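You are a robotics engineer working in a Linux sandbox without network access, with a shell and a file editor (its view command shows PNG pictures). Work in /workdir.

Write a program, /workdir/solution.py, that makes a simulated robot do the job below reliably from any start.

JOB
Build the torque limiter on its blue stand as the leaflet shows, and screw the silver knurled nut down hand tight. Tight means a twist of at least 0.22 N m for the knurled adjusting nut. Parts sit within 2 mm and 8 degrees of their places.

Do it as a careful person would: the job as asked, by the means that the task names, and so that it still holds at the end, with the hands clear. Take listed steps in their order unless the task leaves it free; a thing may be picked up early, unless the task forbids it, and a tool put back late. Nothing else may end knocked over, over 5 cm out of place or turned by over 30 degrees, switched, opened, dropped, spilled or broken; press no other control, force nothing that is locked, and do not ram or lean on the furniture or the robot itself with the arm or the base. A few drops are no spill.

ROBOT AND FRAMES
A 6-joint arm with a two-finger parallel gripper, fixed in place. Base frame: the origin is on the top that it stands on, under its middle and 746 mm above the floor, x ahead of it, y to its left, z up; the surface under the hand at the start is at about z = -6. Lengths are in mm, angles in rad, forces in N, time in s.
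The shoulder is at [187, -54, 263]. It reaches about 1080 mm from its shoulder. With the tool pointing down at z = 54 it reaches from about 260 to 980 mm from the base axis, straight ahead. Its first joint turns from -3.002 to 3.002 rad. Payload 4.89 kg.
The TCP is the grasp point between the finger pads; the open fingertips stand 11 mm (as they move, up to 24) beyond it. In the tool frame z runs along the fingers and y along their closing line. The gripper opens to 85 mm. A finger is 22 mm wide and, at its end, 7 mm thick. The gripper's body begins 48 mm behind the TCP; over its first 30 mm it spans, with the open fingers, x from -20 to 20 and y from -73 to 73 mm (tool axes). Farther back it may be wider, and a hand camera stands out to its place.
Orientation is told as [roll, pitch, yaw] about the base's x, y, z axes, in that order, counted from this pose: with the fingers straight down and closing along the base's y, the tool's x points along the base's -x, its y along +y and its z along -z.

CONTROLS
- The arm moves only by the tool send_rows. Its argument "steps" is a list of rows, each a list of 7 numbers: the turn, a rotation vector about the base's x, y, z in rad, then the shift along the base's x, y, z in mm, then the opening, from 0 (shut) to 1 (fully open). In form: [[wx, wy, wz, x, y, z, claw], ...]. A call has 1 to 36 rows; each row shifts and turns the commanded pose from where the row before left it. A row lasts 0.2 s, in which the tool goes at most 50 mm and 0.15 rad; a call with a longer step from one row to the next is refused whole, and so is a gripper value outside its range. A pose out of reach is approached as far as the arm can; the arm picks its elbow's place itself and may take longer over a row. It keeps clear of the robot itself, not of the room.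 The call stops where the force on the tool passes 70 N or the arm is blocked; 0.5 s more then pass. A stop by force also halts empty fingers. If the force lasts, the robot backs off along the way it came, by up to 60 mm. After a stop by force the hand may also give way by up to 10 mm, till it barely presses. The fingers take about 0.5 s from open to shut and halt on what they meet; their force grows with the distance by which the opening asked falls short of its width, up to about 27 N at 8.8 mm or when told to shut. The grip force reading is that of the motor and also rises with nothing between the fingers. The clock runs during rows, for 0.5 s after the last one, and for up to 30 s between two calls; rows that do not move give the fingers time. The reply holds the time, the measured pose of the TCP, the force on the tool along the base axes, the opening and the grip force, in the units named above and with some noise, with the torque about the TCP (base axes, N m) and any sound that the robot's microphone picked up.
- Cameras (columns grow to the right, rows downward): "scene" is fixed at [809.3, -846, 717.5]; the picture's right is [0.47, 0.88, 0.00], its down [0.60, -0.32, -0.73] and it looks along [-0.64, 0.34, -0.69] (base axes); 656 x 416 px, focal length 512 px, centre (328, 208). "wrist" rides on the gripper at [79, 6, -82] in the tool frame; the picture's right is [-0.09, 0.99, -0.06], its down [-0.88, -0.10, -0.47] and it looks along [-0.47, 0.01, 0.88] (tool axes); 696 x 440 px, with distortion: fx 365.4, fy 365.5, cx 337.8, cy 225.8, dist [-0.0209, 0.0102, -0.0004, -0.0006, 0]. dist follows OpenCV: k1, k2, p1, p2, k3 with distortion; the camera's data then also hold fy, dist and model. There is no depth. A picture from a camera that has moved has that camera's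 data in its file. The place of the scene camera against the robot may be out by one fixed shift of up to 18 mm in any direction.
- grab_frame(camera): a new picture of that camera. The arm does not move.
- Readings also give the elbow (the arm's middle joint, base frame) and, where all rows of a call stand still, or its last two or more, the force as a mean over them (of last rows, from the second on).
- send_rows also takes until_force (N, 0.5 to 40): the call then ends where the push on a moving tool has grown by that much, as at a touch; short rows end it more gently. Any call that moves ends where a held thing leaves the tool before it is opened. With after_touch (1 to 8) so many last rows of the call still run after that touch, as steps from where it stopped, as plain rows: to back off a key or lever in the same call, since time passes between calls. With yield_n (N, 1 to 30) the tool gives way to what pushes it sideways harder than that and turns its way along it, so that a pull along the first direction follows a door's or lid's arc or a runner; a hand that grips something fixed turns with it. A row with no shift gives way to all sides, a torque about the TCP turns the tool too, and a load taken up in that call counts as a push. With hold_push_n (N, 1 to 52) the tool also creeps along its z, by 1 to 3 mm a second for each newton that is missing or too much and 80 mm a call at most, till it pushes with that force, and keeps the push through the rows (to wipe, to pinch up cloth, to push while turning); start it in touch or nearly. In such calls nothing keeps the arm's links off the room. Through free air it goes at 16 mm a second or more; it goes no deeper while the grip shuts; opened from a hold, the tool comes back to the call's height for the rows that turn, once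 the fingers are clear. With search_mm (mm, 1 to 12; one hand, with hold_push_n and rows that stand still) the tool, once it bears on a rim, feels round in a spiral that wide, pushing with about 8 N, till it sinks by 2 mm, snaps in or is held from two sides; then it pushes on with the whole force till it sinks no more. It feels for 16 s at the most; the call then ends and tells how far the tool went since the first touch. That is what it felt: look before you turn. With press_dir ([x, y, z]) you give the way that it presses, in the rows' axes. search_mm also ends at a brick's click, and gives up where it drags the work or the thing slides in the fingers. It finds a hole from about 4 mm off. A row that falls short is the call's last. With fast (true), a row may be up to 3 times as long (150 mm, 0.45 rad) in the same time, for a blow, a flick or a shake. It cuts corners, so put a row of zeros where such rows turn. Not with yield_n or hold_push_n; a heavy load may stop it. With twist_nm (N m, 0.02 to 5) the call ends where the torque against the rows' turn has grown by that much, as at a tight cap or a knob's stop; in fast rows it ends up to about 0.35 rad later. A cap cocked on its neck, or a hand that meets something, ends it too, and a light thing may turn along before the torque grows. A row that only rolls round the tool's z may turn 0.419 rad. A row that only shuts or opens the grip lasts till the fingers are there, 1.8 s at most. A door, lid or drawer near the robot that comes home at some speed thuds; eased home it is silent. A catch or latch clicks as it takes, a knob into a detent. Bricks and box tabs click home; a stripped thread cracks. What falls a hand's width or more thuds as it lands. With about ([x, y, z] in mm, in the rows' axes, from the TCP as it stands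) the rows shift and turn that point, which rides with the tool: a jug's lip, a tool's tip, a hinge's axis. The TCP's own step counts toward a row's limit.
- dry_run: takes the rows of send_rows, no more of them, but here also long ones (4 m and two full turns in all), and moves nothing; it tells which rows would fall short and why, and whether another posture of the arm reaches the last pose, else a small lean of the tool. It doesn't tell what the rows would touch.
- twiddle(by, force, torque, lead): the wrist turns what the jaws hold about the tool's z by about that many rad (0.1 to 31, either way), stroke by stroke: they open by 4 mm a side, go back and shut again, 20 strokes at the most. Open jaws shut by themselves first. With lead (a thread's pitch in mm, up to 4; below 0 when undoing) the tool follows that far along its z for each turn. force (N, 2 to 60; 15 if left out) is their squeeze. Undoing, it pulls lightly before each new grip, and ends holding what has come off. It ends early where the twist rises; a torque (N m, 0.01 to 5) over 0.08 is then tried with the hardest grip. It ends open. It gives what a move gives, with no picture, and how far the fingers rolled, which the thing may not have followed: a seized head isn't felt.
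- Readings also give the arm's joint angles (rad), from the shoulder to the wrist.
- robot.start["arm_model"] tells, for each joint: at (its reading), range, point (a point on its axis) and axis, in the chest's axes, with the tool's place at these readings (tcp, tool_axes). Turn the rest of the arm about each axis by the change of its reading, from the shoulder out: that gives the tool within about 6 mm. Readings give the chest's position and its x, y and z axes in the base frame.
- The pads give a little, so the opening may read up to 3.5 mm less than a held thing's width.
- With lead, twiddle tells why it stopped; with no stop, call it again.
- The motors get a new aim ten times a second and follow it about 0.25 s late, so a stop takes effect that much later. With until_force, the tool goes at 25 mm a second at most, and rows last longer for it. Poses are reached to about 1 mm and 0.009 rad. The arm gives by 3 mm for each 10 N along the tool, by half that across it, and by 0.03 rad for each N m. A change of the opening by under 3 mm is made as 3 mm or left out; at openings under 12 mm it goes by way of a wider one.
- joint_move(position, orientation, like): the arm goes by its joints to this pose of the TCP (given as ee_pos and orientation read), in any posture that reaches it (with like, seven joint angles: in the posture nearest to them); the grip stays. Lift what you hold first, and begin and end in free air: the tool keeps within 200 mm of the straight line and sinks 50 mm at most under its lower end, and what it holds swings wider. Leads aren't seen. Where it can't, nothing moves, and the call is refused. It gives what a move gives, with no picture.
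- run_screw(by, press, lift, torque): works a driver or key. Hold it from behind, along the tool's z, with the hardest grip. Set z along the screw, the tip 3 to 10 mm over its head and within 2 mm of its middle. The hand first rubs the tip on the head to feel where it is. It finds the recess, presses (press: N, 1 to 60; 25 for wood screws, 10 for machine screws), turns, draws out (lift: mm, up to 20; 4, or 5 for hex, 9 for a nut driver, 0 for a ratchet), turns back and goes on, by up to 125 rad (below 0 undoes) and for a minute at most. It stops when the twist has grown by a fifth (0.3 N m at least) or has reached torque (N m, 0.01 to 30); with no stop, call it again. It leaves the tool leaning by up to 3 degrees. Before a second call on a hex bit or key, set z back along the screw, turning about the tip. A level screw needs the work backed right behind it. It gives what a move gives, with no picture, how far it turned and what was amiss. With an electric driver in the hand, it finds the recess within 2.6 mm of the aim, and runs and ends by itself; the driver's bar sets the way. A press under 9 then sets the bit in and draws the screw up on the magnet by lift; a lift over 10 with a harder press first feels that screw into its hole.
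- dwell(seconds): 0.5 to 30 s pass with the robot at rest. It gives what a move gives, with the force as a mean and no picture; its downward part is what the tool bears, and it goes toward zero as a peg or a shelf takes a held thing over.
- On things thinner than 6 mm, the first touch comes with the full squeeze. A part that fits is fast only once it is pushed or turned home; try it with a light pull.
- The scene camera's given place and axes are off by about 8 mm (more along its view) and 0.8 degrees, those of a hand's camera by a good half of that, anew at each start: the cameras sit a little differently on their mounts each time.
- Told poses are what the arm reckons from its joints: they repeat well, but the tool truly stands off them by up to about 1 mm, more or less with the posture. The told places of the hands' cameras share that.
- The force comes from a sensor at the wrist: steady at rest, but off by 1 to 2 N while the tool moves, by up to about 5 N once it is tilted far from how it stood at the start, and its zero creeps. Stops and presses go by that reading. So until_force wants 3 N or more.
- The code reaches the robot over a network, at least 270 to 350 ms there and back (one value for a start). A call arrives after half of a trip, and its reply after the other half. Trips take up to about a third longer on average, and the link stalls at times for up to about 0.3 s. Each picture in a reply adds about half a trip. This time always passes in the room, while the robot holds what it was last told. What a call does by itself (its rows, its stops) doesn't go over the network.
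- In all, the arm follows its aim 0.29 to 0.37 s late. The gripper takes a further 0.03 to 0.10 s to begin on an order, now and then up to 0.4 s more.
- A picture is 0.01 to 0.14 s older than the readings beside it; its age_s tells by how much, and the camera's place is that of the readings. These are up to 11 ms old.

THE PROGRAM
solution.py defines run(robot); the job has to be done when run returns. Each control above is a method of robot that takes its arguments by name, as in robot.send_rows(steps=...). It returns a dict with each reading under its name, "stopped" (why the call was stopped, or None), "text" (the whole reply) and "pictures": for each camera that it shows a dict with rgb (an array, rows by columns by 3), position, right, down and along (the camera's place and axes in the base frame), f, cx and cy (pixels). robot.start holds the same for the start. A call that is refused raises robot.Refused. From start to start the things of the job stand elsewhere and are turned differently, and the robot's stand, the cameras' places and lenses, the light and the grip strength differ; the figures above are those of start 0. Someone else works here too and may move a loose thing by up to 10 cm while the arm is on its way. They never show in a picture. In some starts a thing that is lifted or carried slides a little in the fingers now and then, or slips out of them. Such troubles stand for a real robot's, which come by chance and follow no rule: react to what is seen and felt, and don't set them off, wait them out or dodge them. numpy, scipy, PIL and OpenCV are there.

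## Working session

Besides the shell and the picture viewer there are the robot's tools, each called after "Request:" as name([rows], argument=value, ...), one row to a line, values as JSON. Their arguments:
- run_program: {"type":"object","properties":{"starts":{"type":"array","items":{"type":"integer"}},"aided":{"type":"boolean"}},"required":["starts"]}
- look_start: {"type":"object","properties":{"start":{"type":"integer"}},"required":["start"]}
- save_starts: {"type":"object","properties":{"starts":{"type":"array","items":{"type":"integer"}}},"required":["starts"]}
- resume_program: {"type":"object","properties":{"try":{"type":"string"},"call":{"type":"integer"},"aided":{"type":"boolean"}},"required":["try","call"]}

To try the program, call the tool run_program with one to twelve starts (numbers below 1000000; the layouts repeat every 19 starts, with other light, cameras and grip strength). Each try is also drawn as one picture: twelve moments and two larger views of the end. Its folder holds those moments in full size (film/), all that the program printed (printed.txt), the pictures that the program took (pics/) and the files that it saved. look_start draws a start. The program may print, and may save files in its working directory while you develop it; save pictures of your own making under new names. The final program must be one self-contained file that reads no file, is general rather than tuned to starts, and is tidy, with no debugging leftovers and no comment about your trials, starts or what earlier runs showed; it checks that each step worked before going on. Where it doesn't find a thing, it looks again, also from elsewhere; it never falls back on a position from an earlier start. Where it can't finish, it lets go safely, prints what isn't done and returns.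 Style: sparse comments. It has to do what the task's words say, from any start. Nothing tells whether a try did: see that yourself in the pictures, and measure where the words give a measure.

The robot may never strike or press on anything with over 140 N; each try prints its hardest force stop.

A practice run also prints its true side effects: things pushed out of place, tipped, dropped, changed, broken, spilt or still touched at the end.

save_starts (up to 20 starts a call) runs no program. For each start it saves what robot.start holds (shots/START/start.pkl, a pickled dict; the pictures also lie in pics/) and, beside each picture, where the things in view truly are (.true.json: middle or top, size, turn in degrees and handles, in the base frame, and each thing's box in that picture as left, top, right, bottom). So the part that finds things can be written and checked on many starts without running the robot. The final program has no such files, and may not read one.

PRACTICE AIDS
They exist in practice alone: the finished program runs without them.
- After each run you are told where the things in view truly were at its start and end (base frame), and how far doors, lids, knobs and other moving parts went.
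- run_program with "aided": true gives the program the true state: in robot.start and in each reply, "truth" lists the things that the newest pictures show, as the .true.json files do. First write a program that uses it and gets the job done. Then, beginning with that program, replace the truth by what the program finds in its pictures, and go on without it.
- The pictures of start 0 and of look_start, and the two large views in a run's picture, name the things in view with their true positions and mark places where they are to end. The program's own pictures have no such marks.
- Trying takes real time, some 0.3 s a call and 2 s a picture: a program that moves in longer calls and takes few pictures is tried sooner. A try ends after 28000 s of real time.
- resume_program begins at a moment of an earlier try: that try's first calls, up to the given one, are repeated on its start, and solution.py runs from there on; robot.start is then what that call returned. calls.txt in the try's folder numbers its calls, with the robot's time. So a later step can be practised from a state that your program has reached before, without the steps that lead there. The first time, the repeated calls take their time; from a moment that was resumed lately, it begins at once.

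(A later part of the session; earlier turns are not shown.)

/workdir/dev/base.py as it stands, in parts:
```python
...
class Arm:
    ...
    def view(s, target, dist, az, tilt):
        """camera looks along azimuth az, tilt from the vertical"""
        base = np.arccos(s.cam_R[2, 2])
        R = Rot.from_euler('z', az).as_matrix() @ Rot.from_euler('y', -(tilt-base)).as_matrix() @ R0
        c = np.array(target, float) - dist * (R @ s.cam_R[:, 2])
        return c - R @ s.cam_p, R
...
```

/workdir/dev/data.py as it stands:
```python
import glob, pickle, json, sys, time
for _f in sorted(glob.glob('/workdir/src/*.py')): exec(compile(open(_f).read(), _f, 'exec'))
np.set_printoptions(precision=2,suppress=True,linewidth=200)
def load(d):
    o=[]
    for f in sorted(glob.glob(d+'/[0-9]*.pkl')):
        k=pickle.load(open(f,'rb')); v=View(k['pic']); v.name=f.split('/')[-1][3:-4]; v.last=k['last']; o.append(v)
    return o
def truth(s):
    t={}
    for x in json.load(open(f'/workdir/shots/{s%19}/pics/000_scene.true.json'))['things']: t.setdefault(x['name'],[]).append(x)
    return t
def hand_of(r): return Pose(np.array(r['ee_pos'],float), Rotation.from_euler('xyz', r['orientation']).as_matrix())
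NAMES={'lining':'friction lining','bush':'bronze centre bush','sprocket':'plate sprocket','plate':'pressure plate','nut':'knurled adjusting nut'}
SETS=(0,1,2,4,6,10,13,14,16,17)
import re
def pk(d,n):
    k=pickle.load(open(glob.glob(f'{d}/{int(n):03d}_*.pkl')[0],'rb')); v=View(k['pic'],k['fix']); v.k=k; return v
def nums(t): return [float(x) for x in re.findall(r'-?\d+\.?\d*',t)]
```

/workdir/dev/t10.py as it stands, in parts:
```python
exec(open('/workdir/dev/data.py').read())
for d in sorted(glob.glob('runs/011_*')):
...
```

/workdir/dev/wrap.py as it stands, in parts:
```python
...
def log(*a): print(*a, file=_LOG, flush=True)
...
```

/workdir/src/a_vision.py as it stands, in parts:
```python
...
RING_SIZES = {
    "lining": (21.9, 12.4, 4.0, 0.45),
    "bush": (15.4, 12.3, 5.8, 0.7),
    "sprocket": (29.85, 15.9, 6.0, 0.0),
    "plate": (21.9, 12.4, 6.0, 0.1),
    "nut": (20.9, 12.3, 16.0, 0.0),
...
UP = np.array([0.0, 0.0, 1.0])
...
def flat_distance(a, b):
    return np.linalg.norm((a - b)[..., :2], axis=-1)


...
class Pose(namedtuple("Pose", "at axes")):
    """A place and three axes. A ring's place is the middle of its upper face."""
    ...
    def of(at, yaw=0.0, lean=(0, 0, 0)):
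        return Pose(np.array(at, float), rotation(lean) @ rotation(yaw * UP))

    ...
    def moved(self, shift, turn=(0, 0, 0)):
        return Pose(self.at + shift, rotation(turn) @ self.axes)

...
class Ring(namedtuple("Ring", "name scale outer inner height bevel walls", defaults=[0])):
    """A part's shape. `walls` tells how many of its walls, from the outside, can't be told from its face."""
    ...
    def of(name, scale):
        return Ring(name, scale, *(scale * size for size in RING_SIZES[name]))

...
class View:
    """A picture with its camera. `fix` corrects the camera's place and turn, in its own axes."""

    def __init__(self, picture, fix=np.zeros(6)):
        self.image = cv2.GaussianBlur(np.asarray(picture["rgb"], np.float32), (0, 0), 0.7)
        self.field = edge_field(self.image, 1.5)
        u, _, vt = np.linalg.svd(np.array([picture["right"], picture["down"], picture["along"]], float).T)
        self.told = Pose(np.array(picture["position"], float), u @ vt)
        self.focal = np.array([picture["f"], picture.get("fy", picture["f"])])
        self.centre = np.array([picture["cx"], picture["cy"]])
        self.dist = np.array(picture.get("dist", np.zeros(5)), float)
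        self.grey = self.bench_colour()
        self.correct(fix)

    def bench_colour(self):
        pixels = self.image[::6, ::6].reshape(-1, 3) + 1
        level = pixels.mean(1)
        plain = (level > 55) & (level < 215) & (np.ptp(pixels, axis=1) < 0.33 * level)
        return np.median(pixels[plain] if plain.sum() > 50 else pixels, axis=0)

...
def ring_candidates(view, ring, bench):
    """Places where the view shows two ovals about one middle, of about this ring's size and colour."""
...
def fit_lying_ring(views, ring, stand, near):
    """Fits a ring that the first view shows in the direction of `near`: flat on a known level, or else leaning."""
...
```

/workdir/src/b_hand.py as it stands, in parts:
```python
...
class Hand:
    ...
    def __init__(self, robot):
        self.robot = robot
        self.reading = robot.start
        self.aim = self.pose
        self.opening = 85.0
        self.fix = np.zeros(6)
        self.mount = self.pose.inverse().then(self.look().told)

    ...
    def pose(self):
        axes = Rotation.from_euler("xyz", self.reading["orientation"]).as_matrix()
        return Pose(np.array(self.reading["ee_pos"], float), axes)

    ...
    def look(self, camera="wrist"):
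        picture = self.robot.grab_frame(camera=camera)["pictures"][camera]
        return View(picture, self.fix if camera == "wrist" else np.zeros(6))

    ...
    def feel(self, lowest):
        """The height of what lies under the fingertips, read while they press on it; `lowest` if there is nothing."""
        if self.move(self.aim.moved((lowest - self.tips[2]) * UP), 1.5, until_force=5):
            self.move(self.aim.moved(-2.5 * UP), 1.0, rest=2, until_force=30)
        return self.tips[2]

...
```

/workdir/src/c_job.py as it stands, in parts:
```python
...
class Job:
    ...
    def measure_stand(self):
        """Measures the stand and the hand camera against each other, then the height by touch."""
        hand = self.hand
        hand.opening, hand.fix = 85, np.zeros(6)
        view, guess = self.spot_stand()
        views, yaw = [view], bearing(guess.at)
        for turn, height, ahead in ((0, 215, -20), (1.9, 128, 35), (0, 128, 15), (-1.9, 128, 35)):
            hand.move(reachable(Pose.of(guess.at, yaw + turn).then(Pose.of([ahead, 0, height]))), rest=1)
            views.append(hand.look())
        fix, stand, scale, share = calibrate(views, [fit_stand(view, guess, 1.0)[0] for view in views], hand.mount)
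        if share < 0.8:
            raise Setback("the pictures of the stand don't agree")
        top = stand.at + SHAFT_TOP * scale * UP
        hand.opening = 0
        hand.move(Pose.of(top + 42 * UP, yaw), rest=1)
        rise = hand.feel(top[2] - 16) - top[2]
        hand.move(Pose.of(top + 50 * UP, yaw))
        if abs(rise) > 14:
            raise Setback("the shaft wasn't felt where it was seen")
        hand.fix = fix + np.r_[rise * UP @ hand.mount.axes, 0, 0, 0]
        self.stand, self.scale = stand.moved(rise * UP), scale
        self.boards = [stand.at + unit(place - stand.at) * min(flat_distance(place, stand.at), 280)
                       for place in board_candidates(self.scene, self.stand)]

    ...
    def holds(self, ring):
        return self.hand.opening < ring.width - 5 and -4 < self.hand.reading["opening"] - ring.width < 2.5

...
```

```bash
cd /workdir && grep -n -B14 -A22 "! pick" runs/011_start110/log.txt | cut -c1-200 | grep -v fit_lying
```

```text
167-< inspect = [P([145.8 566.5  23.8] y4.2 l[0. 0.]), [V22, V23], [329.66 606.4   -6.21]]
168-< find = [P([145.8 566.5  23.8] y4.2 l[0. 0.]), [V22, V23], [329.66 606.4   -6.21]]
169-> plan_grasp  sprocket [P([145.8 566.5  23.8] y4.2 l[0. 0.]), [V22, V23], [329.66 606.4   -6.21]] #106
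170-< plan_grasp = P([145.8 566.5  34.4] y84.2 l[0. 0.])
171-     . 107 send [-31.1 -34.2  -0. ] t 225.9 [145.9, 566.5, 129.0] [0.0, -0.002, 1.466] F [-0.2, 0.2, 0.2] [-0.04, -0.04, 0.0] o 70.5  
172-     . 108 send [ -0.   -0.  -14.6] t 227.3 [145.9, 566.4, 114.9] [0.0, 0.0, 1.466] F [0.1, 0.0, 0.3] [0.0, -0.01, 0.01] o 69.9  
173-> close_on  sprocket P([145.8 566.5  34.4] y84.2 l[0. 0.]) #108
174-     . 109 send [ -0.    0.  -58.2] u8 t 230.7 [146.2, 567.0, 56.8] [0.0, 0.0, 1.475] F [0.2, 0.2, 0.5] [-0.05, 0.02, 0.01] o 69.9  
175-     . 110 send [-0.3 -0.4  0. ] u20 t 231.9 [145.7, 565.8, 56.9] [0.0, 0.0, 1.475] F [0.4, 0.3, 0.4] [-0.05, 0.05, 0.01] o 69.9  
176-     . 111 send [0.1 0.5 0. ] u20 t 233.0 [146.2, 566.9, 56.9] [0.0, 0.0, 1.475] F [0.7, 0.5, 0.1] [-0.08, 0.09, 0.01] o 70.5  
177-     . 112 send [-0.3 -0.3  0. ] u20 t 234.3 [145.7, 566.1, 56.8] [0.0, 0.0, 1.475] F [0.2, 0.4, 0.3] [-0.08, 0.0, 0.01] o 70.5  
178-     . 113 send [  0.    0.  -22.4] u5 t 237.6 [145.9, 566.0, 34.3] [0.0, 0.002, 1.475] F [0.1, 0.3, 0.5] [-0.04, 0.0, 0.0] o 69.9  
179-     . 114 send [0. 0. 0.] t 239.4 [145.9, 566.0, 34.6] [0.0, 0.0, 1.475] F [0.3, 0.4, 1.4] [-0.05, -0.03, 0.01] o 58.7  
180-     . 115 send [ 0.  0. 14.] t 241.4 [145.7, 566.1, 47.9] [0.0, 0.0, 1.475] F [0.1, 0.4, -0.3] [-0.07, -0.01, 0.0] o 55.3  
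181:! pick Setback("it isn't between the fingers")
182-> let_go  sprocket #115
183-     . 116 send [0. 0. 0.] t 243.1 [145.7, 566.1, 48.0] [0.0, 0.0, 1.475] F [-0.1, 0.1, -0.4] [-0.04, -0.01, -0.01] o 69.9  
184-> pick  sprocket #116
185-> find  sprocket #116
186-     . 117 send [  0.    0.  220.9] t 245.4 [145.0, 566.0, 269.5] [0.0, 0.0, 1.475] F [0.1, 0.3, 0.1] [-0.04, 0.01, -0.01] o 85.1  
187-     . 118 send [-48.4   6.7  -0.2] t 247.0 [96.7, 573.3, 268.9] [-0.002, 0.002, 1.421] F [0.5, -0.3, -0.3] [0.04, 0.04, 0.0] o 85.1  
188-     . 120 send [ 89.1 -13.6  -0. ] t 249.3 [186.4, 560.0, 269.1] [0.0, 0.002, 1.421] F [-0.1, 0.1, -0.3] [-0.04, -0.02, -0.02] o 85.1  
196-> inspect  sprocket P([145.4 566.2  23.8] y4.5 l[0. 0.]) [V24, V25] #121
197-< nearest_leaflet [V24, V25, V1] [145.38 566.2   -6.21] = [329.38 606.2   -6.21]
198-     . 122 send [-68.8  49.7   0. ] t 255.8 [117.0, 609.7, 269.3] [-0.004, 0.003, 1.421] F [1.0, 0.1, 0.0] [-0.01, 0.13, -0.01] o 85.1  
199-     . 123 send [   0.1   -0.1 -140.1] t 258.0 [117.7, 609.3, 129.2] [0.0, 0.002, 1.421] F [0.4, -0.3, 0.3] [0.03, 0.05, -0.01] o 85.1  
200-     . 125 send [59.2 -9.  -0.1] t 260.1 [176.6, 600.3, 129.4] [0.0, 0.002, 1.421] F [-0.2, 0.4, -0.3] [-0.07, -0.04, 0.01] o 85.1  
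202-< inspect = [P([145.6 566.4  23.8] y4.5 l[0. 0.]), [V26, V27], [329.38 606.2   -6.21]]
203-< find = [P([145.6 566.4  23.8] y4.5 l[0. 0.]), [V26, V27], [329.38 606.2   -6.21]]
```

```bash
cd /workdir && cat runs/011_*/log.txt | grep '^     \.' | sed -E 's/.* o [0-9.]+ //; s/row [0-9]+//' | sed -E 's/[0-9.]+ *$//' | sort | uniq -c | sort -rn; grep -n '^     \.' runs/011_start108/log.txt | grep 'row\|rose' | cut -c1-210 | head -30; for d in runs/011_*; do echo $d $(grep -A9 '> close_on' $d/log.txt | grep -B1 '14\.\] t' | grep -o ' o [0-9.]*' | tr -d '\no'); done
```

```text
   1501  
     45 : F changed by as much as was ask 
     31 : F changed by as much as was as 
      7 the twist at the wrist rose to the tor 
      1 : the held thing left the tool; t  heard: thud
      1 : F passed its limit at 70 N (th 
15:     . 16 send [  0.    0.  -34.7] u5 t 32.8 [542.6, -157.4, 105.4] [0.0, 0.0, -0.312] F [-0.3, 0.1, 0.6] [-0.01, -0.02, 0.0] o 0.0 row 18: F passed its limit at 70 N (th 
61:     . 43 send [  0.    0.  -10.8] u9 t 96.7 [542.9, -158.0, 69.9] [0.007, 0.021, -0.269] F [-0.9, 0.3, 0.8] [0.04, -0.04, 0.02] o 47.2 row 15: F changed by as much as was as 
72:     . 51 send [ 0.   0.  -9.5] u5 t 109.2 [542.0, -157.2, 77.4] [0.0, 0.003, -0.269] F [-0.5, -0.2, 0.9] [0.02, -0.08, 0.03] o 29.6 row 7: F changed by as much as was ask 
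137:     . 90 send [  0.    0.  -11.7] u5 t 199.0 [542.3, -157.7, 83.4] [0.002, -0.005, -0.313] F [0.0, -0.4, 0.5] [0.01, 0.01, 0.01] o 30.4 row 8: F changed by as much as was ask 
194:     . 121 send [ 0.   0.  -8.5] u5 t 263.6 [542.0, -157.7, 82.6] [0.002, -0.005, -0.314] F [-0.1, -0.1, -0.1] [-0.01, 0.0, 0.01] o 40.8 row 6: F changed by as much as was ask 
240:     . 146 send [  0.    0.  -24.8] u9 t 325.0 [541.9, -157.8, 81.8] [0.0, 0.009, -0.208] F [-0.7, 0.4, 0.6] [-0.06, -0.07, 0.01] o 47.2 row 36: F changed by as much as was as 
252:     . 155 send [  0.    0.  -10.3] u5 t 338.5 [541.4, -157.6, 88.3] [-0.003, 0.002, -0.216] F [-0.1, -0.6, 0.6] [0.08, -0.04, 0.02] o 30.0 row 7: F changed by as much as was ask 
313:     . 190 send [  0.    0.  -10.8] u5 t 439.8 [541.7, -157.8, 94.8] [0.0, -0.002, -1.67] F [-0.4, 0.2, 0.6] [-0.05, -0.04, 0.03] o 30.0 row 8: F changed by as much as was ask 
361:     . 215 send [  0.    0.  -13.1] u9 t 491.6 [542.3, -157.6, 104.9] [0.005, -0.002, -0.313] F [-0.5, 1.7, 0.0] [0.04, -0.05, 0.03] o 44.9 row 10: F changed by as much as was as 
375:     . 226 twid  b9 f20 t0.35 l1.61 t 613.7 [541.8, -157.1, 101.4] [-0.002, -0.004, -0.731] F [-0.6, 0.1, -0.3] [-0.02, -0.09, 0.01] o 66.8 the twist at the wrist rose to the tor 7.679
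382:     . 231 send [  0.    0.  -15.2] u5 t 622.6 [541.8, -157.7, 111.9] [0.0, -0.004, -0.731] F [0.1, -0.5, 0.5] [0.02, -0.01, 0.02] o 30.0 row 11: F changed by as much as was as 
runs/011_start100 40.8 40.8 28.8 28.8 54.3 54.3 40.8 40.8 40.8 40.8 38.7 38.7
runs/011_start107 42.4 42.4 30.0 30.0 56.4 56.4 42.4 42.4 42.4 42.4 40.0 40.0
runs/011_start108 47.2 47.2 33.1 33.1 62.8 62.8 47.2 47.2 47.2 47.2 44.9 44.9
runs/011_start110 43.5 43.5 30.8 30.8 58.7 55.3 58.3 58.3 44.1 44.1 44.1 44.1 41.6 41.6
runs/011_start111 46.4 46.4 32.4 32.4 61.6 61.6
runs/011_start96 46.9 46.9 32.8 32.8 62.5 62.5 47.3 47.3 46.9 46.9 44.0 44.0
runs/011_start97 45.2 45.2 31.6 31.6 60.4 60.4 60.4 60.4 45.2 45.2 45.2 45.2 42.8 42.8
runs/011_start99 46.8 46.8 33.2 33.2 62.4 62.4 46.8 46.8 46.8 46.8 44.4 44.4
```

```bash
cd /workdir && for d in runs/011_*; do grep -A5 '< calibrate' $d/log.txt | tail -5 | head -3 | cut -c1-200; done; sed -n 12,22p runs/011_start108/log.txt | cut -c1-220; grep -l 'passed its limit' runs/*/log.txt; grep -h 'passed its limit' runs/*/log.txt | cut -c1-200
```

```text
     . 15 send [ 13.8  28.8 -19. ] t 26.8 [870.5, -76.3, 104.0] [-0.003, 0.0, -0.089] F [0.0, -0.3, 0.5] [0.03, 0.0, -0.01] o 0.0  
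     . 16 send [  0.    0.  -33.8] u5 t 29.6 [870.2, -76.6, 94.2] [-0.003, 0.0, -0.089] F [0.1, 0.1, 1.4] [0.02, 0.04, 0.02] o 0.0 row 10: F changed by as much as was as 
     . 17 send [ 0.   0.  -2.5] u30 t 31.5 [870.3, -76.7, 94.2] [-0.003, 0.0, -0.089] F [-1.3, 0.2, 5.1] [0.03, 0.07, 0.02] o 0.0  
     . 27 send [ 26.2  26.9 -13.3] t 53.1 [400.4, -120.2, 109.7] [-0.004, -0.002, -0.335] F [0.3, -0.4, -0.1] [0.06, 0.04, 0.0] o 0.0  
     . 28 send [  0.    0.  -33.9] u5 t 56.8 [400.4, -120.1, 93.3] [-0.003, 0.0, -0.337] F [0.6, -0.1, 0.7] [0.0, 0.03, 0.0] o 0.0 row 14: F changed by as much as was as 
     . 29 send [ 0.   0.  -2.5] u30 t 58.8 [400.4, -120.1, 93.3] [-0.003, 0.0, -0.337] F [-0.3, 0.8, 6.3] [0.05, 0.13, 0.0] o 0.0  
     . 15 send [20.8 25.8  2.6] t 28.3 [542.9, -157.6, 126.4] [-0.002, 0.0, -0.312] F [-0.4, 0.0, 0.2] [-0.02, -0.06, 0.0] o 0.0  
     . 16 send [  0.    0.  -34.7] u5 t 32.8 [542.6, -157.4, 105.4] [0.0, 0.0, -0.312] F [-0.3, 0.1, 0.6] [-0.01, -0.02, 0.0] o 0.0 row 18: F passed its limit at 70 N (th 
     . 17 send [ 0.   0.  -2.5] u30 t 34.8 [542.9, -157.6, 105.0] [0.0, 0.0, -0.312] F [-1.3, 0.5, 6.0] [0.08, 0.05, 0.0] o 0.0  
     . 15 send [-26.4  17.4  -5.1] t 27.8 [205.1, 427.9, 117.0] [-0.003, 0.0, 1.248] F [0.7, -0.6, 0.1] [0.08, 0.1, 0.02] o 0.0  
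     . 16 send [  0.    0.  -32.9] u5 t 32.0 [205.1, 428.0, 96.9] [-0.003, 0.0, 1.248] F [0.3, 0.1, 0.5] [0.0, 0.01, 0.02] o 0.0 row 16: F changed by as much as was as 
     . 17 send [ 0.   0.  -2.5] u30 t 33.9 [205.1, 428.0, 96.9] [-0.003, 0.0, 1.248] F [-0.6, -1.8, 6.1] [0.05, 0.03, 0.01] o 0.0  
     . 15 send [28.  21.6 -8. ] t 27.7 [765.0, -417.8, 114.8] [0.0, -0.002, -0.534] F [0.0, -1.3, 0.4] [0.18, -0.01, 0.01] o 0.0  
     . 16 send [  0.    0.  -33.7] u5 t 30.7 [765.7, -417.5, 104.1] [0.0, 0.0, -0.536] F [1.1, -1.7, 1.7] [0.23, 0.11, 0.01] o 0.0 row 11: F changed by as much as was as 
     . 17 send [ 0.   0.  -2.5] u30 t 32.7 [765.7, -417.5, 104.1] [0.0, 0.0, -0.536] F [0.0, -0.5, 5.0] [0.2, 0.16, 0.01] o 0.0  
     . 15 send [22.  20.7  0.6] t 28.3 [548.9, -229.5, 123.1] [-0.002, 0.002, -0.429] F [-0.5, -0.2, 0.2] [0.02, -0.07, 0.01] o 0.0  
     . 16 send [  0.    0.  -33.5] u5 t 32.2 [548.8, -228.7, 104.6] [-0.002, 0.002, -0.431] F [-0.4, -0.2, 0.8] [0.02, -0.03, 0.01] o 0.0 row 15: F changed by as much as was as 
     . 17 send [ 0.   0.  -2.5] u30 t 34.2 [548.7, -228.7, 104.5] [-0.002, 0.0, -0.431] F [-1.4, 1.2, 5.8] [-0.02, 0.01, 0.01] o 0.0  
     . 15 send [ 29.8  19.2 -16.5] t 29.4 [721.8, -440.1, 106.2] [-0.002, 0.0, -0.586] F [0.0, -0.2, 0.9] [0.01, -0.01, 0.01] o 0.0  
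     . 16 send [  0.    0.  -33.6] u5 t 32.1 [722.0, -440.6, 99.2] [0.0, 0.0, -0.586] F [-0.1, -0.2, 1.0] [-0.01, -0.05, 0.01] o 0.0 row 9: F changed by as much as was ask 
     . 17 send [ 0.   0.  -2.5] u30 t 34.1 [722.0, -440.6, 99.2] [0.0, 0.0, -0.586] F [-1.3, 0.5, 4.8] [0.04, -0.02, 0.01] o 0.0  
     . 15 send [26.8 20.1  1.1] t 26.4 [434.5, -263.9, 124.5] [-0.004, 0.002, -0.614] F [0.0, -0.3, 0.0] [0.05, -0.01, 0.0] o 0.0  
     . 16 send [  0.    0.  -34.5] u5 t 30.0 [434.5, -263.8, 107.6] [-0.004, 0.002, -0.616] F [-0.2, 0.3, 0.7] [-0.03, -0.03, 0.0] o 0.0 row 14: F changed by as much as was as 
     . 17 send [ 0.   0.  -2.5] u30 t 32.0 [434.5, -263.7, 107.6] [-0.004, 0.002, -0.616] F [-1.4, 1.4, 5.6] [-0.03, -0.04, 0.0] o 0.0  
     . 13 send [-35.5 -23.8  -0. ] t 22.9 [521.8, -182.6, 123.4] [0.0, 0.002, -2.211] F [0.5, 0.1, 0.1] [-0.02, 0.09, 0.01] o 85.2  
< calibrate [V3, V4, V5, V6, V7] [P([ 532.6 -152.7   26.5] y153.7 l[0. 0.]), P([ 533.9 -153.5   18.8] y153.6 l[0. 0.]), P([ 541.1 -162.9   13. ] y154.0 l[0. 0.]), P([ 535.8 -154.3   12.6] y153.7 l[0. 0.]), P([ 546.2 -153
     . 15 send [20.8 25.8  2.6] t 28.3 [542.9, -157.6, 126.4] [-0.002, 0.0, -0.312] F [-0.4, 0.0, 0.2] [-0.02, -0.06, 0.0] o 0.0  
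     . 16 send [  0.    0.  -34.7] u5 t 32.8 [542.6, -157.4, 105.4] [0.0, 0.0, -0.312] F [-0.3, 0.1, 0.6] [-0.01, -0.02, 0.0] o 0.0 row 18: F passed its limit at 70 N (th 
     . 17 send [ 0.   0.  -2.5] u30 t 34.8 [542.9, -157.6, 105.0] [0.0, 0.0, -0.312] F [-1.3, 0.5, 6.0] [0.08, 0.05, 0.0] o 0.0  
     . 18 send [-0.3  0.1 30.8] t 36.0 [542.3, -157.3, 133.3] [-0.002, -0.002, -0.312] F [-0.4, -0.2, -0.4] [0.03, -0.05, 0.01] o 0.0  
> add  lining 50.00 #18
> pick  lining #18
> find  lining #18
     . 19 send [  0.    0.  137.8] t 37.9 [542.0, -157.2, 271.0] [0.0, 0.002, -0.312] F [-0.5, -0.1, -0.1] [0.02, -0.06, -0.02] o 85.2  
     . 20 send [215.  104.9   0.1] t 40.5 [757.3, -51.6, 270.9] [-0.002, 0.003, -0.143] F [-0.7, -0.2, -0.1] [0.0, -0.1, 0.01] o 85.2  
runs/009_start100/log.txt
runs/009_start111/log.txt
runs/009_start97/log.txt
runs/009_start99/log.txt
runs/011_start108/log.txt
     . 24 send [144.9 392.7   0.1]  t 45.3 [763.0, 260.1, 312.3] [0.014, -0.003, 0.305] F [0.1, -0.4, -0.3] [0.06, 0.0, 0.0] o 80.4 stopped in row 12: the force on the tool passed its limit at 82 N (t
! inspect Setback('stopped in row 12: the force on the tool passed its limit at 82 N (the readings are from after the stop); the commanded pose is now the measured one')
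! find Setback('stopped in row 12: the force on the tool passed its limit at 82 N (the readings are from after the stop); the commanded pose is now the measured one')
! pick Setback('stopped in row 12: the force on the tool passed its limit at 82 N (the readings are from after the stop); the commanded pose is now the measured one')
     . 154 send [138.3 393.2   0.1]  t 268.2 [763.1, 261.0, 312.1] [0.028, -0.023, 0.335] F [-0.4, -2.7, 0.3] [0.26, -0.04, 0.0] o 81.9 stopped in row 12: the force on the tool passed its limit at 103
! inspect Setback('stopped in row 12: the force on the tool passed its limit at 103 N (the readings are from after the stop); the commanded pose is now the measured one')
! find Setback('stopped in row 12: the force on the tool passed its limit at 103 N (the readings are from after the stop); the commanded pose is now the measured one')
! pick Setback('stopped in row 12: the force on the tool passed its limit at 103 N (the readings are from after the stop); the commanded pose is now the measured one')
     . 163 send [135.4 372.9  -0.2]  t 285.7 [764.1, 260.1, 313.8] [0.014, -0.012, 0.323] F [1.2, -0.4, -0.2] [0.07, 0.14, -0.01] o 81.3 stopped in row 12: the force on the tool passed its limit at 10
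! inspect Setback('stopped in row 12: the force on the tool passed its limit at 107 N (the readings are from after the stop); the commanded pose is now the measured one')
! find Setback('stopped in row 12: the force on the tool passed its limit at 107 N (the readings are from after the stop); the commanded pose is now the measured one')
! pick Setback('stopped in row 12: the force on the tool passed its limit at 107 N (the readings are from after the stop); the commanded pose is now the measured one')
     . 172 send [135.3 373.8  -0.1]  t 304.0 [764.3, 262.4, 314.2] [0.025, -0.019, 0.341] F [-1.1, -4.2, 2.3] [0.33, -0.02, 0.11] o 78.0 stopped in row 12: the force on the tool passed its limit at 11
! inspect Setback('stopped in row 12: the force on the tool passed its limit at 118 N (the readings are from after the stop); the commanded pose is now the measured one')
! find Setback('stopped in row 12: the force on the tool passed its limit at 118 N (the readings are from after the stop); the commanded pose is now the measured one')
! pick Setback('stopped in row 12: the force on the tool passed its limit at 118 N (the readings are from after the stop); the commanded pose is now the measured one')
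     . 181 send [135.7 374.    0. ]  t 321.6 [762.8, 259.9, 311.8] [0.016, -0.009, 0.309] F [-0.1, -3.0, 0.8] [0.27, 0.05, 0.06] o 81.9 stopped in row 12: the force on the tool passed its limit at 88 
! inspect Setback('stopped in row 12: the force on the tool passed its limit at 88 N (the readings are from after the stop); the commanded pose is now the measured one')
! find Setback('stopped in row 12: the force on the tool passed its limit at 88 N (the readings are from after the stop); the commanded pose is now the measured one')
! pick Setback('stopped in row 12: the force on the tool passed its limit at 88 N (the readings are from after the stop); the commanded pose is now the measured one')
     . 190 send [135.3 373.3  -0.2]  t 339.9 [767.0, 265.0, 312.2] [0.064, -0.04, 0.384] F [-2.0, -3.0, -0.6] [0.21, -0.15, -0.07] o 78.0 stopped in row 12: the force on the tool passed its limit at 1
! inspect Setback('stopped in row 12: the force on the tool passed its limit at 157 N (the readings are from after the stop); the commanded pose is now the measured one')
! find Setback('stopped in row 12: the force on the tool passed its limit at 157 N (the readings are from after the stop); the commanded pose is now the measured one')
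! pick Setback('stopped in row 12: the force on the tool passed its limit at 157 N (the readings are from after the stop); the commanded pose is now the measured one')
     . 199 send [134.8 373.9  -0.1]  t 357.5 [762.7, 261.9, 312.8] [0.019, -0.012, 0.309] F [-2.4, -4.6, 1.9] [0.31, -0.04, 0.23] o 77.1 stopped in row 12: the force on the tool passed its limit at 86
! inspect Setback('stopped in row 12: the force on the tool passed its limit at 86 N (the readings are from after the stop); the commanded pose is now the measured one')
! find Setback('stopped in row 12: the force on the tool passed its limit at 86 N (the readings are from after the stop); the commanded pose is now the measured one')
! pick Setback('stopped in row 12: the force on the tool passed its limit at 86 N (the readings are from after the stop); the commanded pose is now the measured one')
     . 25 send [387.1 276.5   0.1]  t 49.1 [869.7, -52.7, 316.3] [0.014, -0.017, -0.087] F [-4.0, -2.9, 2.1] [0.3, -0.17, 0.24] o 78.3 stopped in row 14: the force on the tool passed its limit at 108 
! inspect Setback('stopped in row 14: the force on the tool passed its limit at 108 N (the readings are from after the stop); the commanded pose is now the measured one')
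! find Setback('stopped in row 14: the force on the tool passed its limit at 108 N (the readings are from after the stop); the commanded pose is now the measured one')
! pick Setback('stopped in row 14: the force on the tool passed its limit at 108 N (the readings are from after the stop); the commanded pose is now the measured one')
     . 34 send [350.  252.1   0. ]  t 67.7 [868.9, -54.6, 313.5] [0.012, -0.012, -0.096] F [-4.6, -3.6, 3.1] [0.39, -0.18, 0.33] o 82.1 stopped in row 13: the force on the tool passed its limit at 85 
! inspect Setback('stopped in row 13: the force on the tool passed its limit at 85 N (the readings are from after the stop); the commanded pose is now the measured one')
! find Setback('stopped in row 13: the force on the tool passed its limit at 85 N (the readings are from after the stop); the commanded pose is now the measured one')
! pick Setback('stopped in row 13: the force on the tool passed its limit at 85 N (the readings are from after the stop); the commanded pose is now the measured one')
     . 43 send [349.  250.8  -0.2]  t 86.2 [869.7, -53.5, 315.7] [0.016, -0.016, -0.087] F [-1.0, -1.4, 1.7] [0.15, 0.09, 0.14] o 80.5 stopped in row 13: the force on the tool passed its limit at 97 N
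! inspect Setback('stopped in row 13: the force on the tool passed its limit at 97 N (the readings are from after the stop); the commanded pose is now the measured one')
! find Setback('stopped in row 13: the force on the tool passed its limit at 97 N (the readings are from after the stop); the commanded pose is now the measured one')
! pick Setback('stopped in row 13: the force on the tool passed its limit at 97 N (the readings are from after the stop); the commanded pose is now the measured one')
     . 52 send [356.  251.6   0.1]  t 104.5 [863.0, -55.3, 312.6] [-0.007, 0.004, -0.174] F [-0.4, -2.3, 0.6] [0.2, 0.0, 0.0] o 84.8 stopped in row 13: the force on the tool passed its limit at 70 N (
! inspect Setback('stopped in row 13: the force on the tool passed its limit at 70 N (the readings are from after the stop); the commanded pose is now the measured one')
! find Setback('stopped in row 13: the force on the tool passed its limit at 70 N (the readings are from after the stop); the commanded pose is now the measured one')
! pick Setback('stopped in row 13: the force on the tool passed its limit at 70 N (the readings are from after the stop); the commanded pose is now the measured one')
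     . 61 send [349.8 252.2   0.1]  t 122.8 [870.8, -53.1, 314.5] [0.021, -0.023, -0.075] F [-2.3, -2.7, 0.5] [0.21, 0.01, 0.15] o 79.7 stopped in row 13: the force on the tool passed its limit at 104
! inspect Setback('stopped in row 13: the force on the tool passed its limit at 104 N (the readings are from after the stop); the commanded pose is now the measured one')
! find Setback('stopped in row 13: the force on the tool passed its limit at 104 N (the readings are from after the stop); the commanded pose is now the measured one')
! pick Setback('stopped in row 13: the force on the tool passed its limit at 104 N (the readings are from after the stop); the commanded pose is now the measured one')
     . 70 send [356.6 251.1   0.1]  t 141.1 [863.1, -55.9, 313.7] [-0.014, 0.005, -0.175] F [0.3, -2.4, 0.3] [0.27, 0.08, 0.0] o 84.8 stopped in row 13: the force on the tool passed its limit at 70 N 
! inspect Setback('stopped in row 13: the force on the tool passed its limit at 70 N (the readings are from after the stop); the commanded pose is now the measured one')
! find Setback('stopped in row 13: the force on the tool passed its limit at 70 N (the readings are from after the stop); the commanded pose is now the measured one')
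! pick Setback('stopped in row 13: the force on the tool passed its limit at 70 N (the readings are from after the stop); the commanded pose is now the measured one')
     . 25 send [414.9 232.    0. ]  t 49.7 [827.3, -97.3, 308.8] [0.026, -0.016, -0.142] F [-2.1, -3.2, 0.4] [0.28, -0.16, 0.04] o 83.2 stopped in row 14: the force on the tool passed its limit at 114
! inspect Setback('stopped in row 14: the force on the tool passed its limit at 114 N (the readings are from after the stop); the commanded pose is now the measured one')
! find Setback('stopped in row 14: the force on the tool passed its limit at 114 N (the readings are from after the stop); the commanded pose is now the measured one')
! pick Setback('stopped in row 14: the force on the tool passed its limit at 114 N (the readings are from after the stop); the commanded pose is now the measured one')
     . 34 send [383.9 201.7  -0. ]  t 67.7 [827.1, -98.6, 308.3] [0.014, -0.005, -0.173] F [-3.0, -3.7, 1.9] [0.37, -0.18, 0.13] o 82.8 stopped in row 13: the force on the tool passed its limit at 81 
! inspect Setback('stopped in row 13: the force on the tool passed its limit at 81 N (the readings are from after the stop); the commanded pose is now the measured one')
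! find Setback('stopped in row 13: the force on the tool passed its limit at 81 N (the readings are from after the stop); the commanded pose is now the measured one')
! pick Setback('stopped in row 13: the force on the tool passed its limit at 81 N (the readings are from after the stop); the commanded pose is now the measured one')
     . 64 send [443.9 227.2   0.1]  t 123.9 [833.0, -99.8, 308.8] [0.03, -0.016, -0.138] F [-1.1, -2.3, 0.3] [0.25, -0.15, 0.01] o 81.2 stopped in row 15: the force on the tool passed its limit at 105
! inspect Setback('stopped in row 15: the force on the tool passed its limit at 105 N (the readings are from after the stop); the commanded pose is now the measured one')
! find Setback('stopped in row 15: the force on the tool passed its limit at 105 N (the readings are from after the stop); the commanded pose is now the measured one')
! pick Setback('stopped in row 15: the force on the tool passed its limit at 105 N (the readings are from after the stop); the commanded pose is now the measured one')
     . 190 send [400.3 239.3   0.1]  t 358.2 [822.7, -94.4, 308.7] [0.017, -0.007, -0.173] F [-0.4, 0.0, 0.0] [0.0, -0.06, 0.0] o 80.4 stopped in row 14: the force on the tool passed its limit at 79 N
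! inspect Setback('stopped in row 14: the force on the tool passed its limit at 79 N (the readings are from after the stop); the commanded pose is now the measured one')
! find Setback('stopped in row 14: the force on the tool passed its limit at 79 N (the readings are from after the stop); the commanded pose is now the measured one')
! pick Setback('stopped in row 14: the force on the tool passed its limit at 79 N (the readings are from after the stop); the commanded pose is now the measured one')
     . 199 send [369.6 209.7  -0. ]  t 375.7 [823.7, -96.8, 308.7] [0.011, -0.002, -0.171] F [-4.7, -7.1, -1.2] [0.24, -0.29, 0.11] o 83.6 stopped in row 13: the force on the tool passed its limit at 
! inspect Setback('stopped in row 13: the force on the tool passed its limit at 78 N (the readings are from after the stop); the commanded pose is now the measured one')
! find Setback('stopped in row 13: the force on the tool passed its limit at 78 N (the readings are from after the stop); the commanded pose is now the measured one')
! pick Setback('stopped in row 13: the force on the tool passed its limit at 78 N (the readings are from after the stop); the commanded pose is now the measured one')
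     . 208 send [368.9 209.3  -0.2]  t 393.6 [823.9, -95.7, 309.4] [0.019, -0.009, -0.166] F [-0.2, -0.5, -0.6] [0.02, -0.02, -0.02] o 82.4 stopped in row 13: the force on the tool passed its limit at
! inspect Setback('stopped in row 13: the force on the tool passed its limit at 85 N (the readings are from after the stop); the commanded pose is now the measured one')
! find Setback('stopped in row 13: the force on the tool passed its limit at 85 N (the readings are from after the stop); the commanded pose is now the measured one')
! pick Setback('stopped in row 13: the force on the tool passed its limit at 85 N (the readings are from after the stop); the commanded pose is now the measured one')
     . 217 send [369.1 210.   -0.3]  t 411.5 [826.2, -95.8, 309.0] [0.028, -0.017, -0.138] F [-1.4, -2.8, -0.7] [0.24, -0.11, -0.01] o 82.4 stopped in row 13: the force on the tool passed its limit at
! inspect Setback('stopped in row 13: the force on the tool passed its limit at 103 N (the readings are from after the stop); the commanded pose is now the measured one')
! find Setback('stopped in row 13: the force on the tool passed its limit at 103 N (the readings are from after the stop); the commanded pose is now the measured one')
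! pick Setback('stopped in row 13: the force on the tool passed its limit at 103 N (the readings are from after the stop); the commanded pose is now the measured one')
     . 226 send [368.9 209.6  -0.3]  t 429.3 [828.3, -97.2, 308.8] [0.03, -0.021, -0.119] F [-5.1, -6.3, 1.7] [0.59, -0.38, 0.13] o 83.2 stopped in row 13: the force on the tool passed its limit at 12
! inspect Setback('stopped in row 13: the force on the tool passed its limit at 120 N (the readings are from after the stop); the commanded pose is now the measured one')
! find Setback('stopped in row 13: the force on the tool passed its limit at 120 N (the readings are from after the stop); the commanded pose is now the measured one')
! pick Setback('stopped in row 13: the force on the tool passed its limit at 120 N (the readings are from after the stop); the commanded pose is now the measured one')
     . 235 send [366.4 208.3  -0.2]  t 448.1 [823.7, -94.8, 310.1] [0.014, -0.005, -0.174] F [-4.4, -3.8, 4.4] [0.24, -0.22, 0.18] o 80.0 stopped in row 13: the force on the tool passed its limit at 8
! inspect Setback('stopped in row 13: the force on the tool passed its limit at 82 N (the readings are from after the stop); the commanded pose is now the measured one')
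! find Setback('stopped in row 13: the force on the tool passed its limit at 82 N (the readings are from after the stop); the commanded pose is now the measured one')
! pick Setback('stopped in row 13: the force on the tool passed its limit at 82 N (the readings are from after the stop); the commanded pose is now the measured one')
     . 25 send [-203.8 -425.     0.1]  t 48.1 [524.0, -686.5, 316.5] [-0.023, -0.014, -0.939] F [0.1, 0.0, 0.4] [0.02, 0.0, -0.02] o 80.8 stopped in row 14: the force on the tool passed its limit at 8
! inspect Setback('stopped in row 14: the force on the tool passed its limit at 84 N (the readings are from after the stop); the commanded pose is now the measured one')
! find Setback('stopped in row 14: the force on the tool passed its limit at 84 N (the readings are from after the stop); the commanded pose is now the measured one')
! pick Setback('stopped in row 14: the force on the tool passed its limit at 84 N (the readings are from after the stop); the commanded pose is now the measured one')
     . 71 send [-208.2 -439.1   -0. ]  t 133.0 [523.7, -686.3, 316.3] [-0.023, -0.014, -0.936] F [0.5, 0.8, 0.7] [-0.11, 0.07, 0.0] o 81.2 stopped in row 14: the force on the tool passed its limit at 
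! inspect Setback('stopped in row 14: the force on the tool passed its limit at 88 N (the readings are from after the stop); the commanded pose is now the measured one')
! find Setback('stopped in row 14: the force on the tool passed its limit at 88 N (the readings are from after the stop); the commanded pose is now the measured one')
! pick Setback('stopped in row 14: the force on the tool passed its limit at 88 N (the readings are from after the stop); the commanded pose is now the measured one')
     . 80 send [-202.5 -427.9   -0.1]  t 152.3 [523.4, -686.8, 316.1] [-0.019, -0.008, -0.945] F [0.4, 0.5, 0.0] [-0.04, 0.05, 0.01] o 80.0 stopped in row 14: the force on the tool passed its limit at
! inspect Setback('stopped in row 14: the force on the tool passed its limit at 93 N (the readings are from after the stop); the commanded pose is now the measured one')
! find Setback('stopped in row 14: the force on the tool passed its limit at 93 N (the readings are from after the stop); the commanded pose is now the measured one')
! pick Setback('stopped in row 14: the force on the tool passed its limit at 93 N (the readings are from after the stop); the commanded pose is now the measured one')
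     . 89 send [-202.3 -428.8    0. ]  t 171.2 [523.9, -687.8, 316.8] [-0.025, -0.019, -0.958] F [-0.3, -0.1, 0.5] [0.01, -0.06, 0.0] o 80.0 stopped in row 14: the force on the tool passed its limit a
! inspect Setback('stopped in row 14: the force on the tool passed its limit at 111 N (the readings are from after the stop); the commanded pose is now the measured one')
! find Setback('stopped in row 14: the force on the tool passed its limit at 111 N (the readings are from after the stop); the commanded pose is now the measured one')
! pick Setback('stopped in row 14: the force on the tool passed its limit at 111 N (the readings are from after the stop); the commanded pose is now the measured one')
     . 98 send [-202.5 -428.7   -0. ]  t 189.5 [524.2, -686.4, 316.5] [-0.025, -0.011, -0.939] F [0.2, -0.1, 0.2] [0.02, 0.01, 0.0] o 82.0 stopped in row 14: the force on the tool passed its limit at 
! inspect Setback('stopped in row 14: the force on the tool passed its limit at 87 N (the readings are from after the stop); the commanded pose is now the measured one')
! find Setback('stopped in row 14: the force on the tool passed its limit at 87 N (the readings are from after the stop); the commanded pose is now the measured one')
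! pick Setback('stopped in row 14: the force on the tool passed its limit at 87 N (the readings are from after the stop); the commanded pose is now the measured one')
     . 107 send [-202.2 -428.6    0. ]  t 208.5 [525.3, -687.6, 318.1] [-0.021, -0.009, -0.951] F [-0.1, 4.2, 2.4] [-0.25, 0.15, -0.28] o 79.6 stopped in row 14: the force on the tool passed its limit
! inspect Setback('stopped in row 14: the force on the tool passed its limit at 120 N (the readings are from after the stop); the commanded pose is now the measured one')
! find Setback('stopped in row 14: the force on the tool passed its limit at 120 N (the readings are from after the stop); the commanded pose is now the measured one')
! pick Setback('stopped in row 14: the force on the tool passed its limit at 120 N (the readings are from after the stop); the commanded pose is now the measured one')
     . 119 send [-187.5 -560.8    0.1]  t 232.6 [514.9, -686.1, 316.4] [-0.015, -0.016, -0.955] F [0.2, -0.3, 0.5] [0.04, 0.01, 0.01] o 82.4 stopped in row 17: the force on the tool passed its limit a
! inspect Setback('stopped in row 17: the force on the tool passed its limit at 86 N (the readings are from after the stop); the commanded pose is now the measured one')
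! find Setback('stopped in row 17: the force on the tool passed its limit at 86 N (the readings are from after the stop); the commanded pose is now the measured one')
! pick Setback('stopped in row 17: the force on the tool passed its limit at 86 N (the readings are from after the stop); the commanded pose is now the measured one')
     . 16 send [  0.    0.  -34.7] u5 t 32.8 [542.6, -157.4, 105.4] [0.0, 0.0, -0.312] F [-0.3, 0.1, 0.6] [-0.01, -0.02, 0.0] o 0.0 row 18: F passed its limit at 70 N (th 
```

```bash
cd /workdir && python3 - <<'E'
import re
p='src/a_vision.py'; s=open(p).read()
s=s.replace('''    """A picture with its camera. `fix` corrects the camera's place and turn, in its own axes."""

    def __init__(self, picture, fix=np.zeros(6)):''','''    """A picture with its camera. `fix` corrects the camera's pose in its own axes; `tint` is the bench's colour."""

    def __init__(self, picture, fix=np.zeros(6), tint=None):''')
s=s.replace('''        self.grey = self.bench_colour()
''','''        self.grey = self.bench_colour()
        if tint is not None:
            self.grey = tint * np.clip(self.grey[1] / tint[1], 0.95, 1.15)
''')
open(p,'w').write(s)
p='src/b_hand.py'; s=open(p).read()
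s=s.replace('''        self.fix = np.zeros(6)
''','''        self.fix, self.tint = np.zeros(6), None
''')
s=s.replace('''        return View(picture, self.fix if camera == "wrist" else np.zeros(6))''','''        return View(picture, self.fix, self.tint) if camera == "wrist" else View(picture)''')
s=s.replace("* UP), 1.5, until_force=5):","* UP), 0.9, until_force=5):")
open(p,'w').write(s)
p='src/c_job.py'; s=open(p).read()
s=s.replace('''        hand.opening = 0
''','''        hand.opening = 5
''')
s=s.replace('''        self.stand, self.scale = stand.moved(rise * UP), scale
''','''        hand.tint = np.median([view.grey for view in views], axis=0)
        self.stand, self.scale = stand.moved(rise * UP), scale
''')
s=s.replace('and -4 < self.hand.reading["opening"]','and -7 < self.hand.reading["opening"]')
open(p,'w').write(s)
p='dev/data.py'; s=open(p).read()
s=s.replace('''def pk(d,n):
    k=pickle.load(open(glob.glob(f'{d}/{int(n):03d}_*.pkl')[0],'rb')); v=View(k['pic'],k['fix']); v.k=k; return v''','''import functools
@functools.lru_cache(None)
def tint_of(d): return np.median([View(pickle.load(open(f,'rb'))['pic']).grey for f in sorted(glob.glob(d+'/*_measure_stand.pkl'))[-4:]],0)
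def pk(d,n):
    f=glob.glob(f'{d}/{int(n):03d}_*.pkl')[0]
    k=pickle.load(open(f,'rb')); v=View(k['pic'],k['fix'],None if 'scene' in f or not k['fix'].any() else tint_of(d)); v.k=k; return v''')
open(p,'w').write(s)
E
cat > dev/t11.py <<'E'
# far-view merits: true vs false
exec(open('/workdir/dev/data.py').read())
from multiprocessing import Pool
cv2.setNumThreads(1)
def jobs(d):
    pend=[]
    for l in open(d+'/log.txt'):
        m=re.match(r'< fit_lying_ring \[V(\d+), V(\d+)\] (\w+)',l)
        if m and int(m[1])<int(m[2]) and glob.glob(f'{d}/{int(m[1]):03d}_find*') and (int(m[1]),m[3]) not in pend: pend.append((int(m[1]),m[3]))
        if l.startswith('< find ='):
            for n,name in pend[:4]: yield d,n,name,nums(l)[:3]
            pend=[]
def work(j):
    d,n,name,at=j; vs=[pk(d,n),pk(d,n+1)]; st=Pose(*vs[0].k['stand']); r=Ring.of(name,vs[0].k['scale'])
    fits=[fit_lying_ring(o,r,st,c) for o in (vs,vs[::-1]) for c in ring_candidates(o[0],r,st.at[2])]
    return d,n,name,[(f.merit,f.pose.tilt,flat_distance(f.pose.at,np.array(at)),f.pose.at,st.at) for f in fits]
if __name__=='__main__':
    J=[j for p in sys.argv[1:] for d in sorted(glob.glob(f'runs/{p}*')) for j in jobs(d)]
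    R=Pool(8).map(work,J); pickle.dump(R,open('dev/far.pkl','wb'))
    for name in RING_SIZES:
        T=[];Ff=[];Fl=[]
        for d,n,nm,fs in R:
            if nm!=name: continue
            t=[(m,tl) for m,tl,e,*_ in fs if e<14]; T.append('%d%s'%(100*max(t)[0],'L'*int(max(t)[1]>.01)) if t else '-')
            Ff.append(max([0]+[m for m,tl,e,*_ in fs if e>=14 and tl<.01])); Fl.append(max([0]+[m for m,tl,e,*_ in fs if e>=14 and tl>=.01]))
        print(name,'true',*T); print('   false flat',*sorted((100*np.array(Ff)).astype(int))[::-1][:16]); print('   false lean',*sorted((100*np.array(Fl)).astype(int))[::-1][:16])
E
nproc; time python3 dev/t11.py 010 011
```

```text
2Traceback (most recent call last):
  File "/workdir/dev/t11.py", line 18, in <module>
    J=[j for p in sys.argv[1:] for d in sorted(glob.glob(f'runs/{p}*')) for j in jobs(d)]
                                                                                 ~~~~^^^
  File "/workdir/dev/t11.py", line 7, in jobs
    for l in open(d+'/log.txt'):
             ~~~~^^^^^^^^^^^^^^
FileNotFoundError: [Errno 2] No such file or directory: 'runs/010_start105/log.txt'

real	0m0.306s
user	0m0.469s
sys	0m0.036s
```

```bash
cd /workdir && sed -i 's/Pool(8)/Pool(2)/' dev/t11.py && time OMP_NUM_THREADS=1 OPENBLAS_NUM_THREADS=1 python3 dev/t11.py 011 2>&1 | tail -20
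```

```text
Still running in the background as job /tmp/bash_jobs.1000/226a148207ad (pid 3661).
```

```bash
ps aux --sort=-%cpu | head -5 | cut -c1-150; cat /tmp/bash_jobs.1000/226a148207ad/stdout
```

```text
USER       PID %CPU %MEM    VSZ   RSS TTY      STAT START   TIME COMMAND
root         1  0.4  0.3  65816 13584 ?        S<Ll 06:51   0:28 /process_api --firecracker-init --addr 0.0.0.0:2024 --max-ws-buffer-size 32768 --bloc
root       737  0.3  0.0      0     0 ?        I    06:55   0:25 [kdamond.0]
```

```bash
cat /tmp/bash_jobs.1000/226a148207ad/stdout /tmp/bash_jobs.1000/226a148207ad/stderr; cd /workdir; python3 - <<'E'
import pickle,numpy as np
R=pickle.load(open('dev/far.pkl','rb'))
for d,n,nm,fs in R:
    b=[(round(m,2),round(t,2),round(e),at.round().tolist(),round(np.linalg.norm((at-s)[:2]))) for m,t,e,at,s in fs if e>=14 and m>.62]
    if b: print(d[-3:],n,nm,[tuple(map(str,x)) for x in sorted(b)[::-1][:1]])
print(np.mean([len(f[3]) for f in R]))
E
```

```text
lining true 88 90 94 93 93 92 94 94 86 90 90 86 84 94 89
   false flat 93 93 91 91 89 85 83 82 37 37 33 32 28 0 0
   false lean 59 57 56 52 52 51 48 45 43 43 42 41 30 28 0
bush true 96 53 0 - 64 92 95 99 93 89 66L
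   false flat 63 50 48 46 45 44 41 39 34 33 24
   false lean 72 66 65 64 62 61 59 58 45 0 0
sprocket true 97 98 94 96 97 98 97 94 94 98
   false flat 43 42 38 37 35 35 34 32 32 27
   false lean 53 53 49 48 46 42 42 36 0 0
plate true 95 91 93 90 91 94 93
   false flat 51 49 45 41 29 27 22
   false lean 67 56 49 47 39 38 35
nut true 62 100 100 100 100 100 100
   false flat 51 43 43 40 35 35 32
   false lean 47 42 41 35 0 0 0

real	9m51.995s
user	17m7.916s
sys	0m1.751s
100 8 lining [('0.85', '0.0', '120', '[624.0, -51.0, 23.0]', '248')]
100 14 bush [('0.62', '0.59', '84', '[622.0, -50.0, 20.0]', '250')]
107 14 lining [('0.93', '0.0', '123', '[673.0, -191.0, 20.0]', '282')]
107 24 bush [('0.63', '0.0', '194', '[669.0, -189.0, 22.0]', '278')]
107 34 bush [('0.65', '0.99', '756', '[151.0, -460.0, 10.0]', '422')]
107 38 bush [('0.73', '0.9', '261', '[918.0, -234.0, 23.0]', '531')]
108 8 lining [('0.91', '0.0', '138', '[691.0, -31.0, 26.0]', '196')]
108 14 bush [('0.65', '0.96', '288', '[995.0, -207.0, 14.0]', '456')]
110 8 lining [('0.94', '0.0', '180', '[59.0, 544.0, 22.0]', '186')]
110 14 bush [('0.67', '0.84', '285', '[174.0, 881.0, 10.0]', '453')]
111 8 lining [('0.83', '0.0', '193', '[690.0, -251.0, 27.0]', '183')]
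t96 8 lining [('0.9', '0.0', '135', '[724.0, -195.0, 26.0]', '179')]
t97 8 lining [('0.83', '0.0', '129', '[632.0, -295.0, 22.0]', '171')]
t99 8 lining [('0.91', '0.0', '193', '[666.0, -261.0, 29.0]', '232')]
t99 32 plate [('0.67', '0.77', '307', '[989.0, -173.0, 18.0]', '563')]
12.42
```

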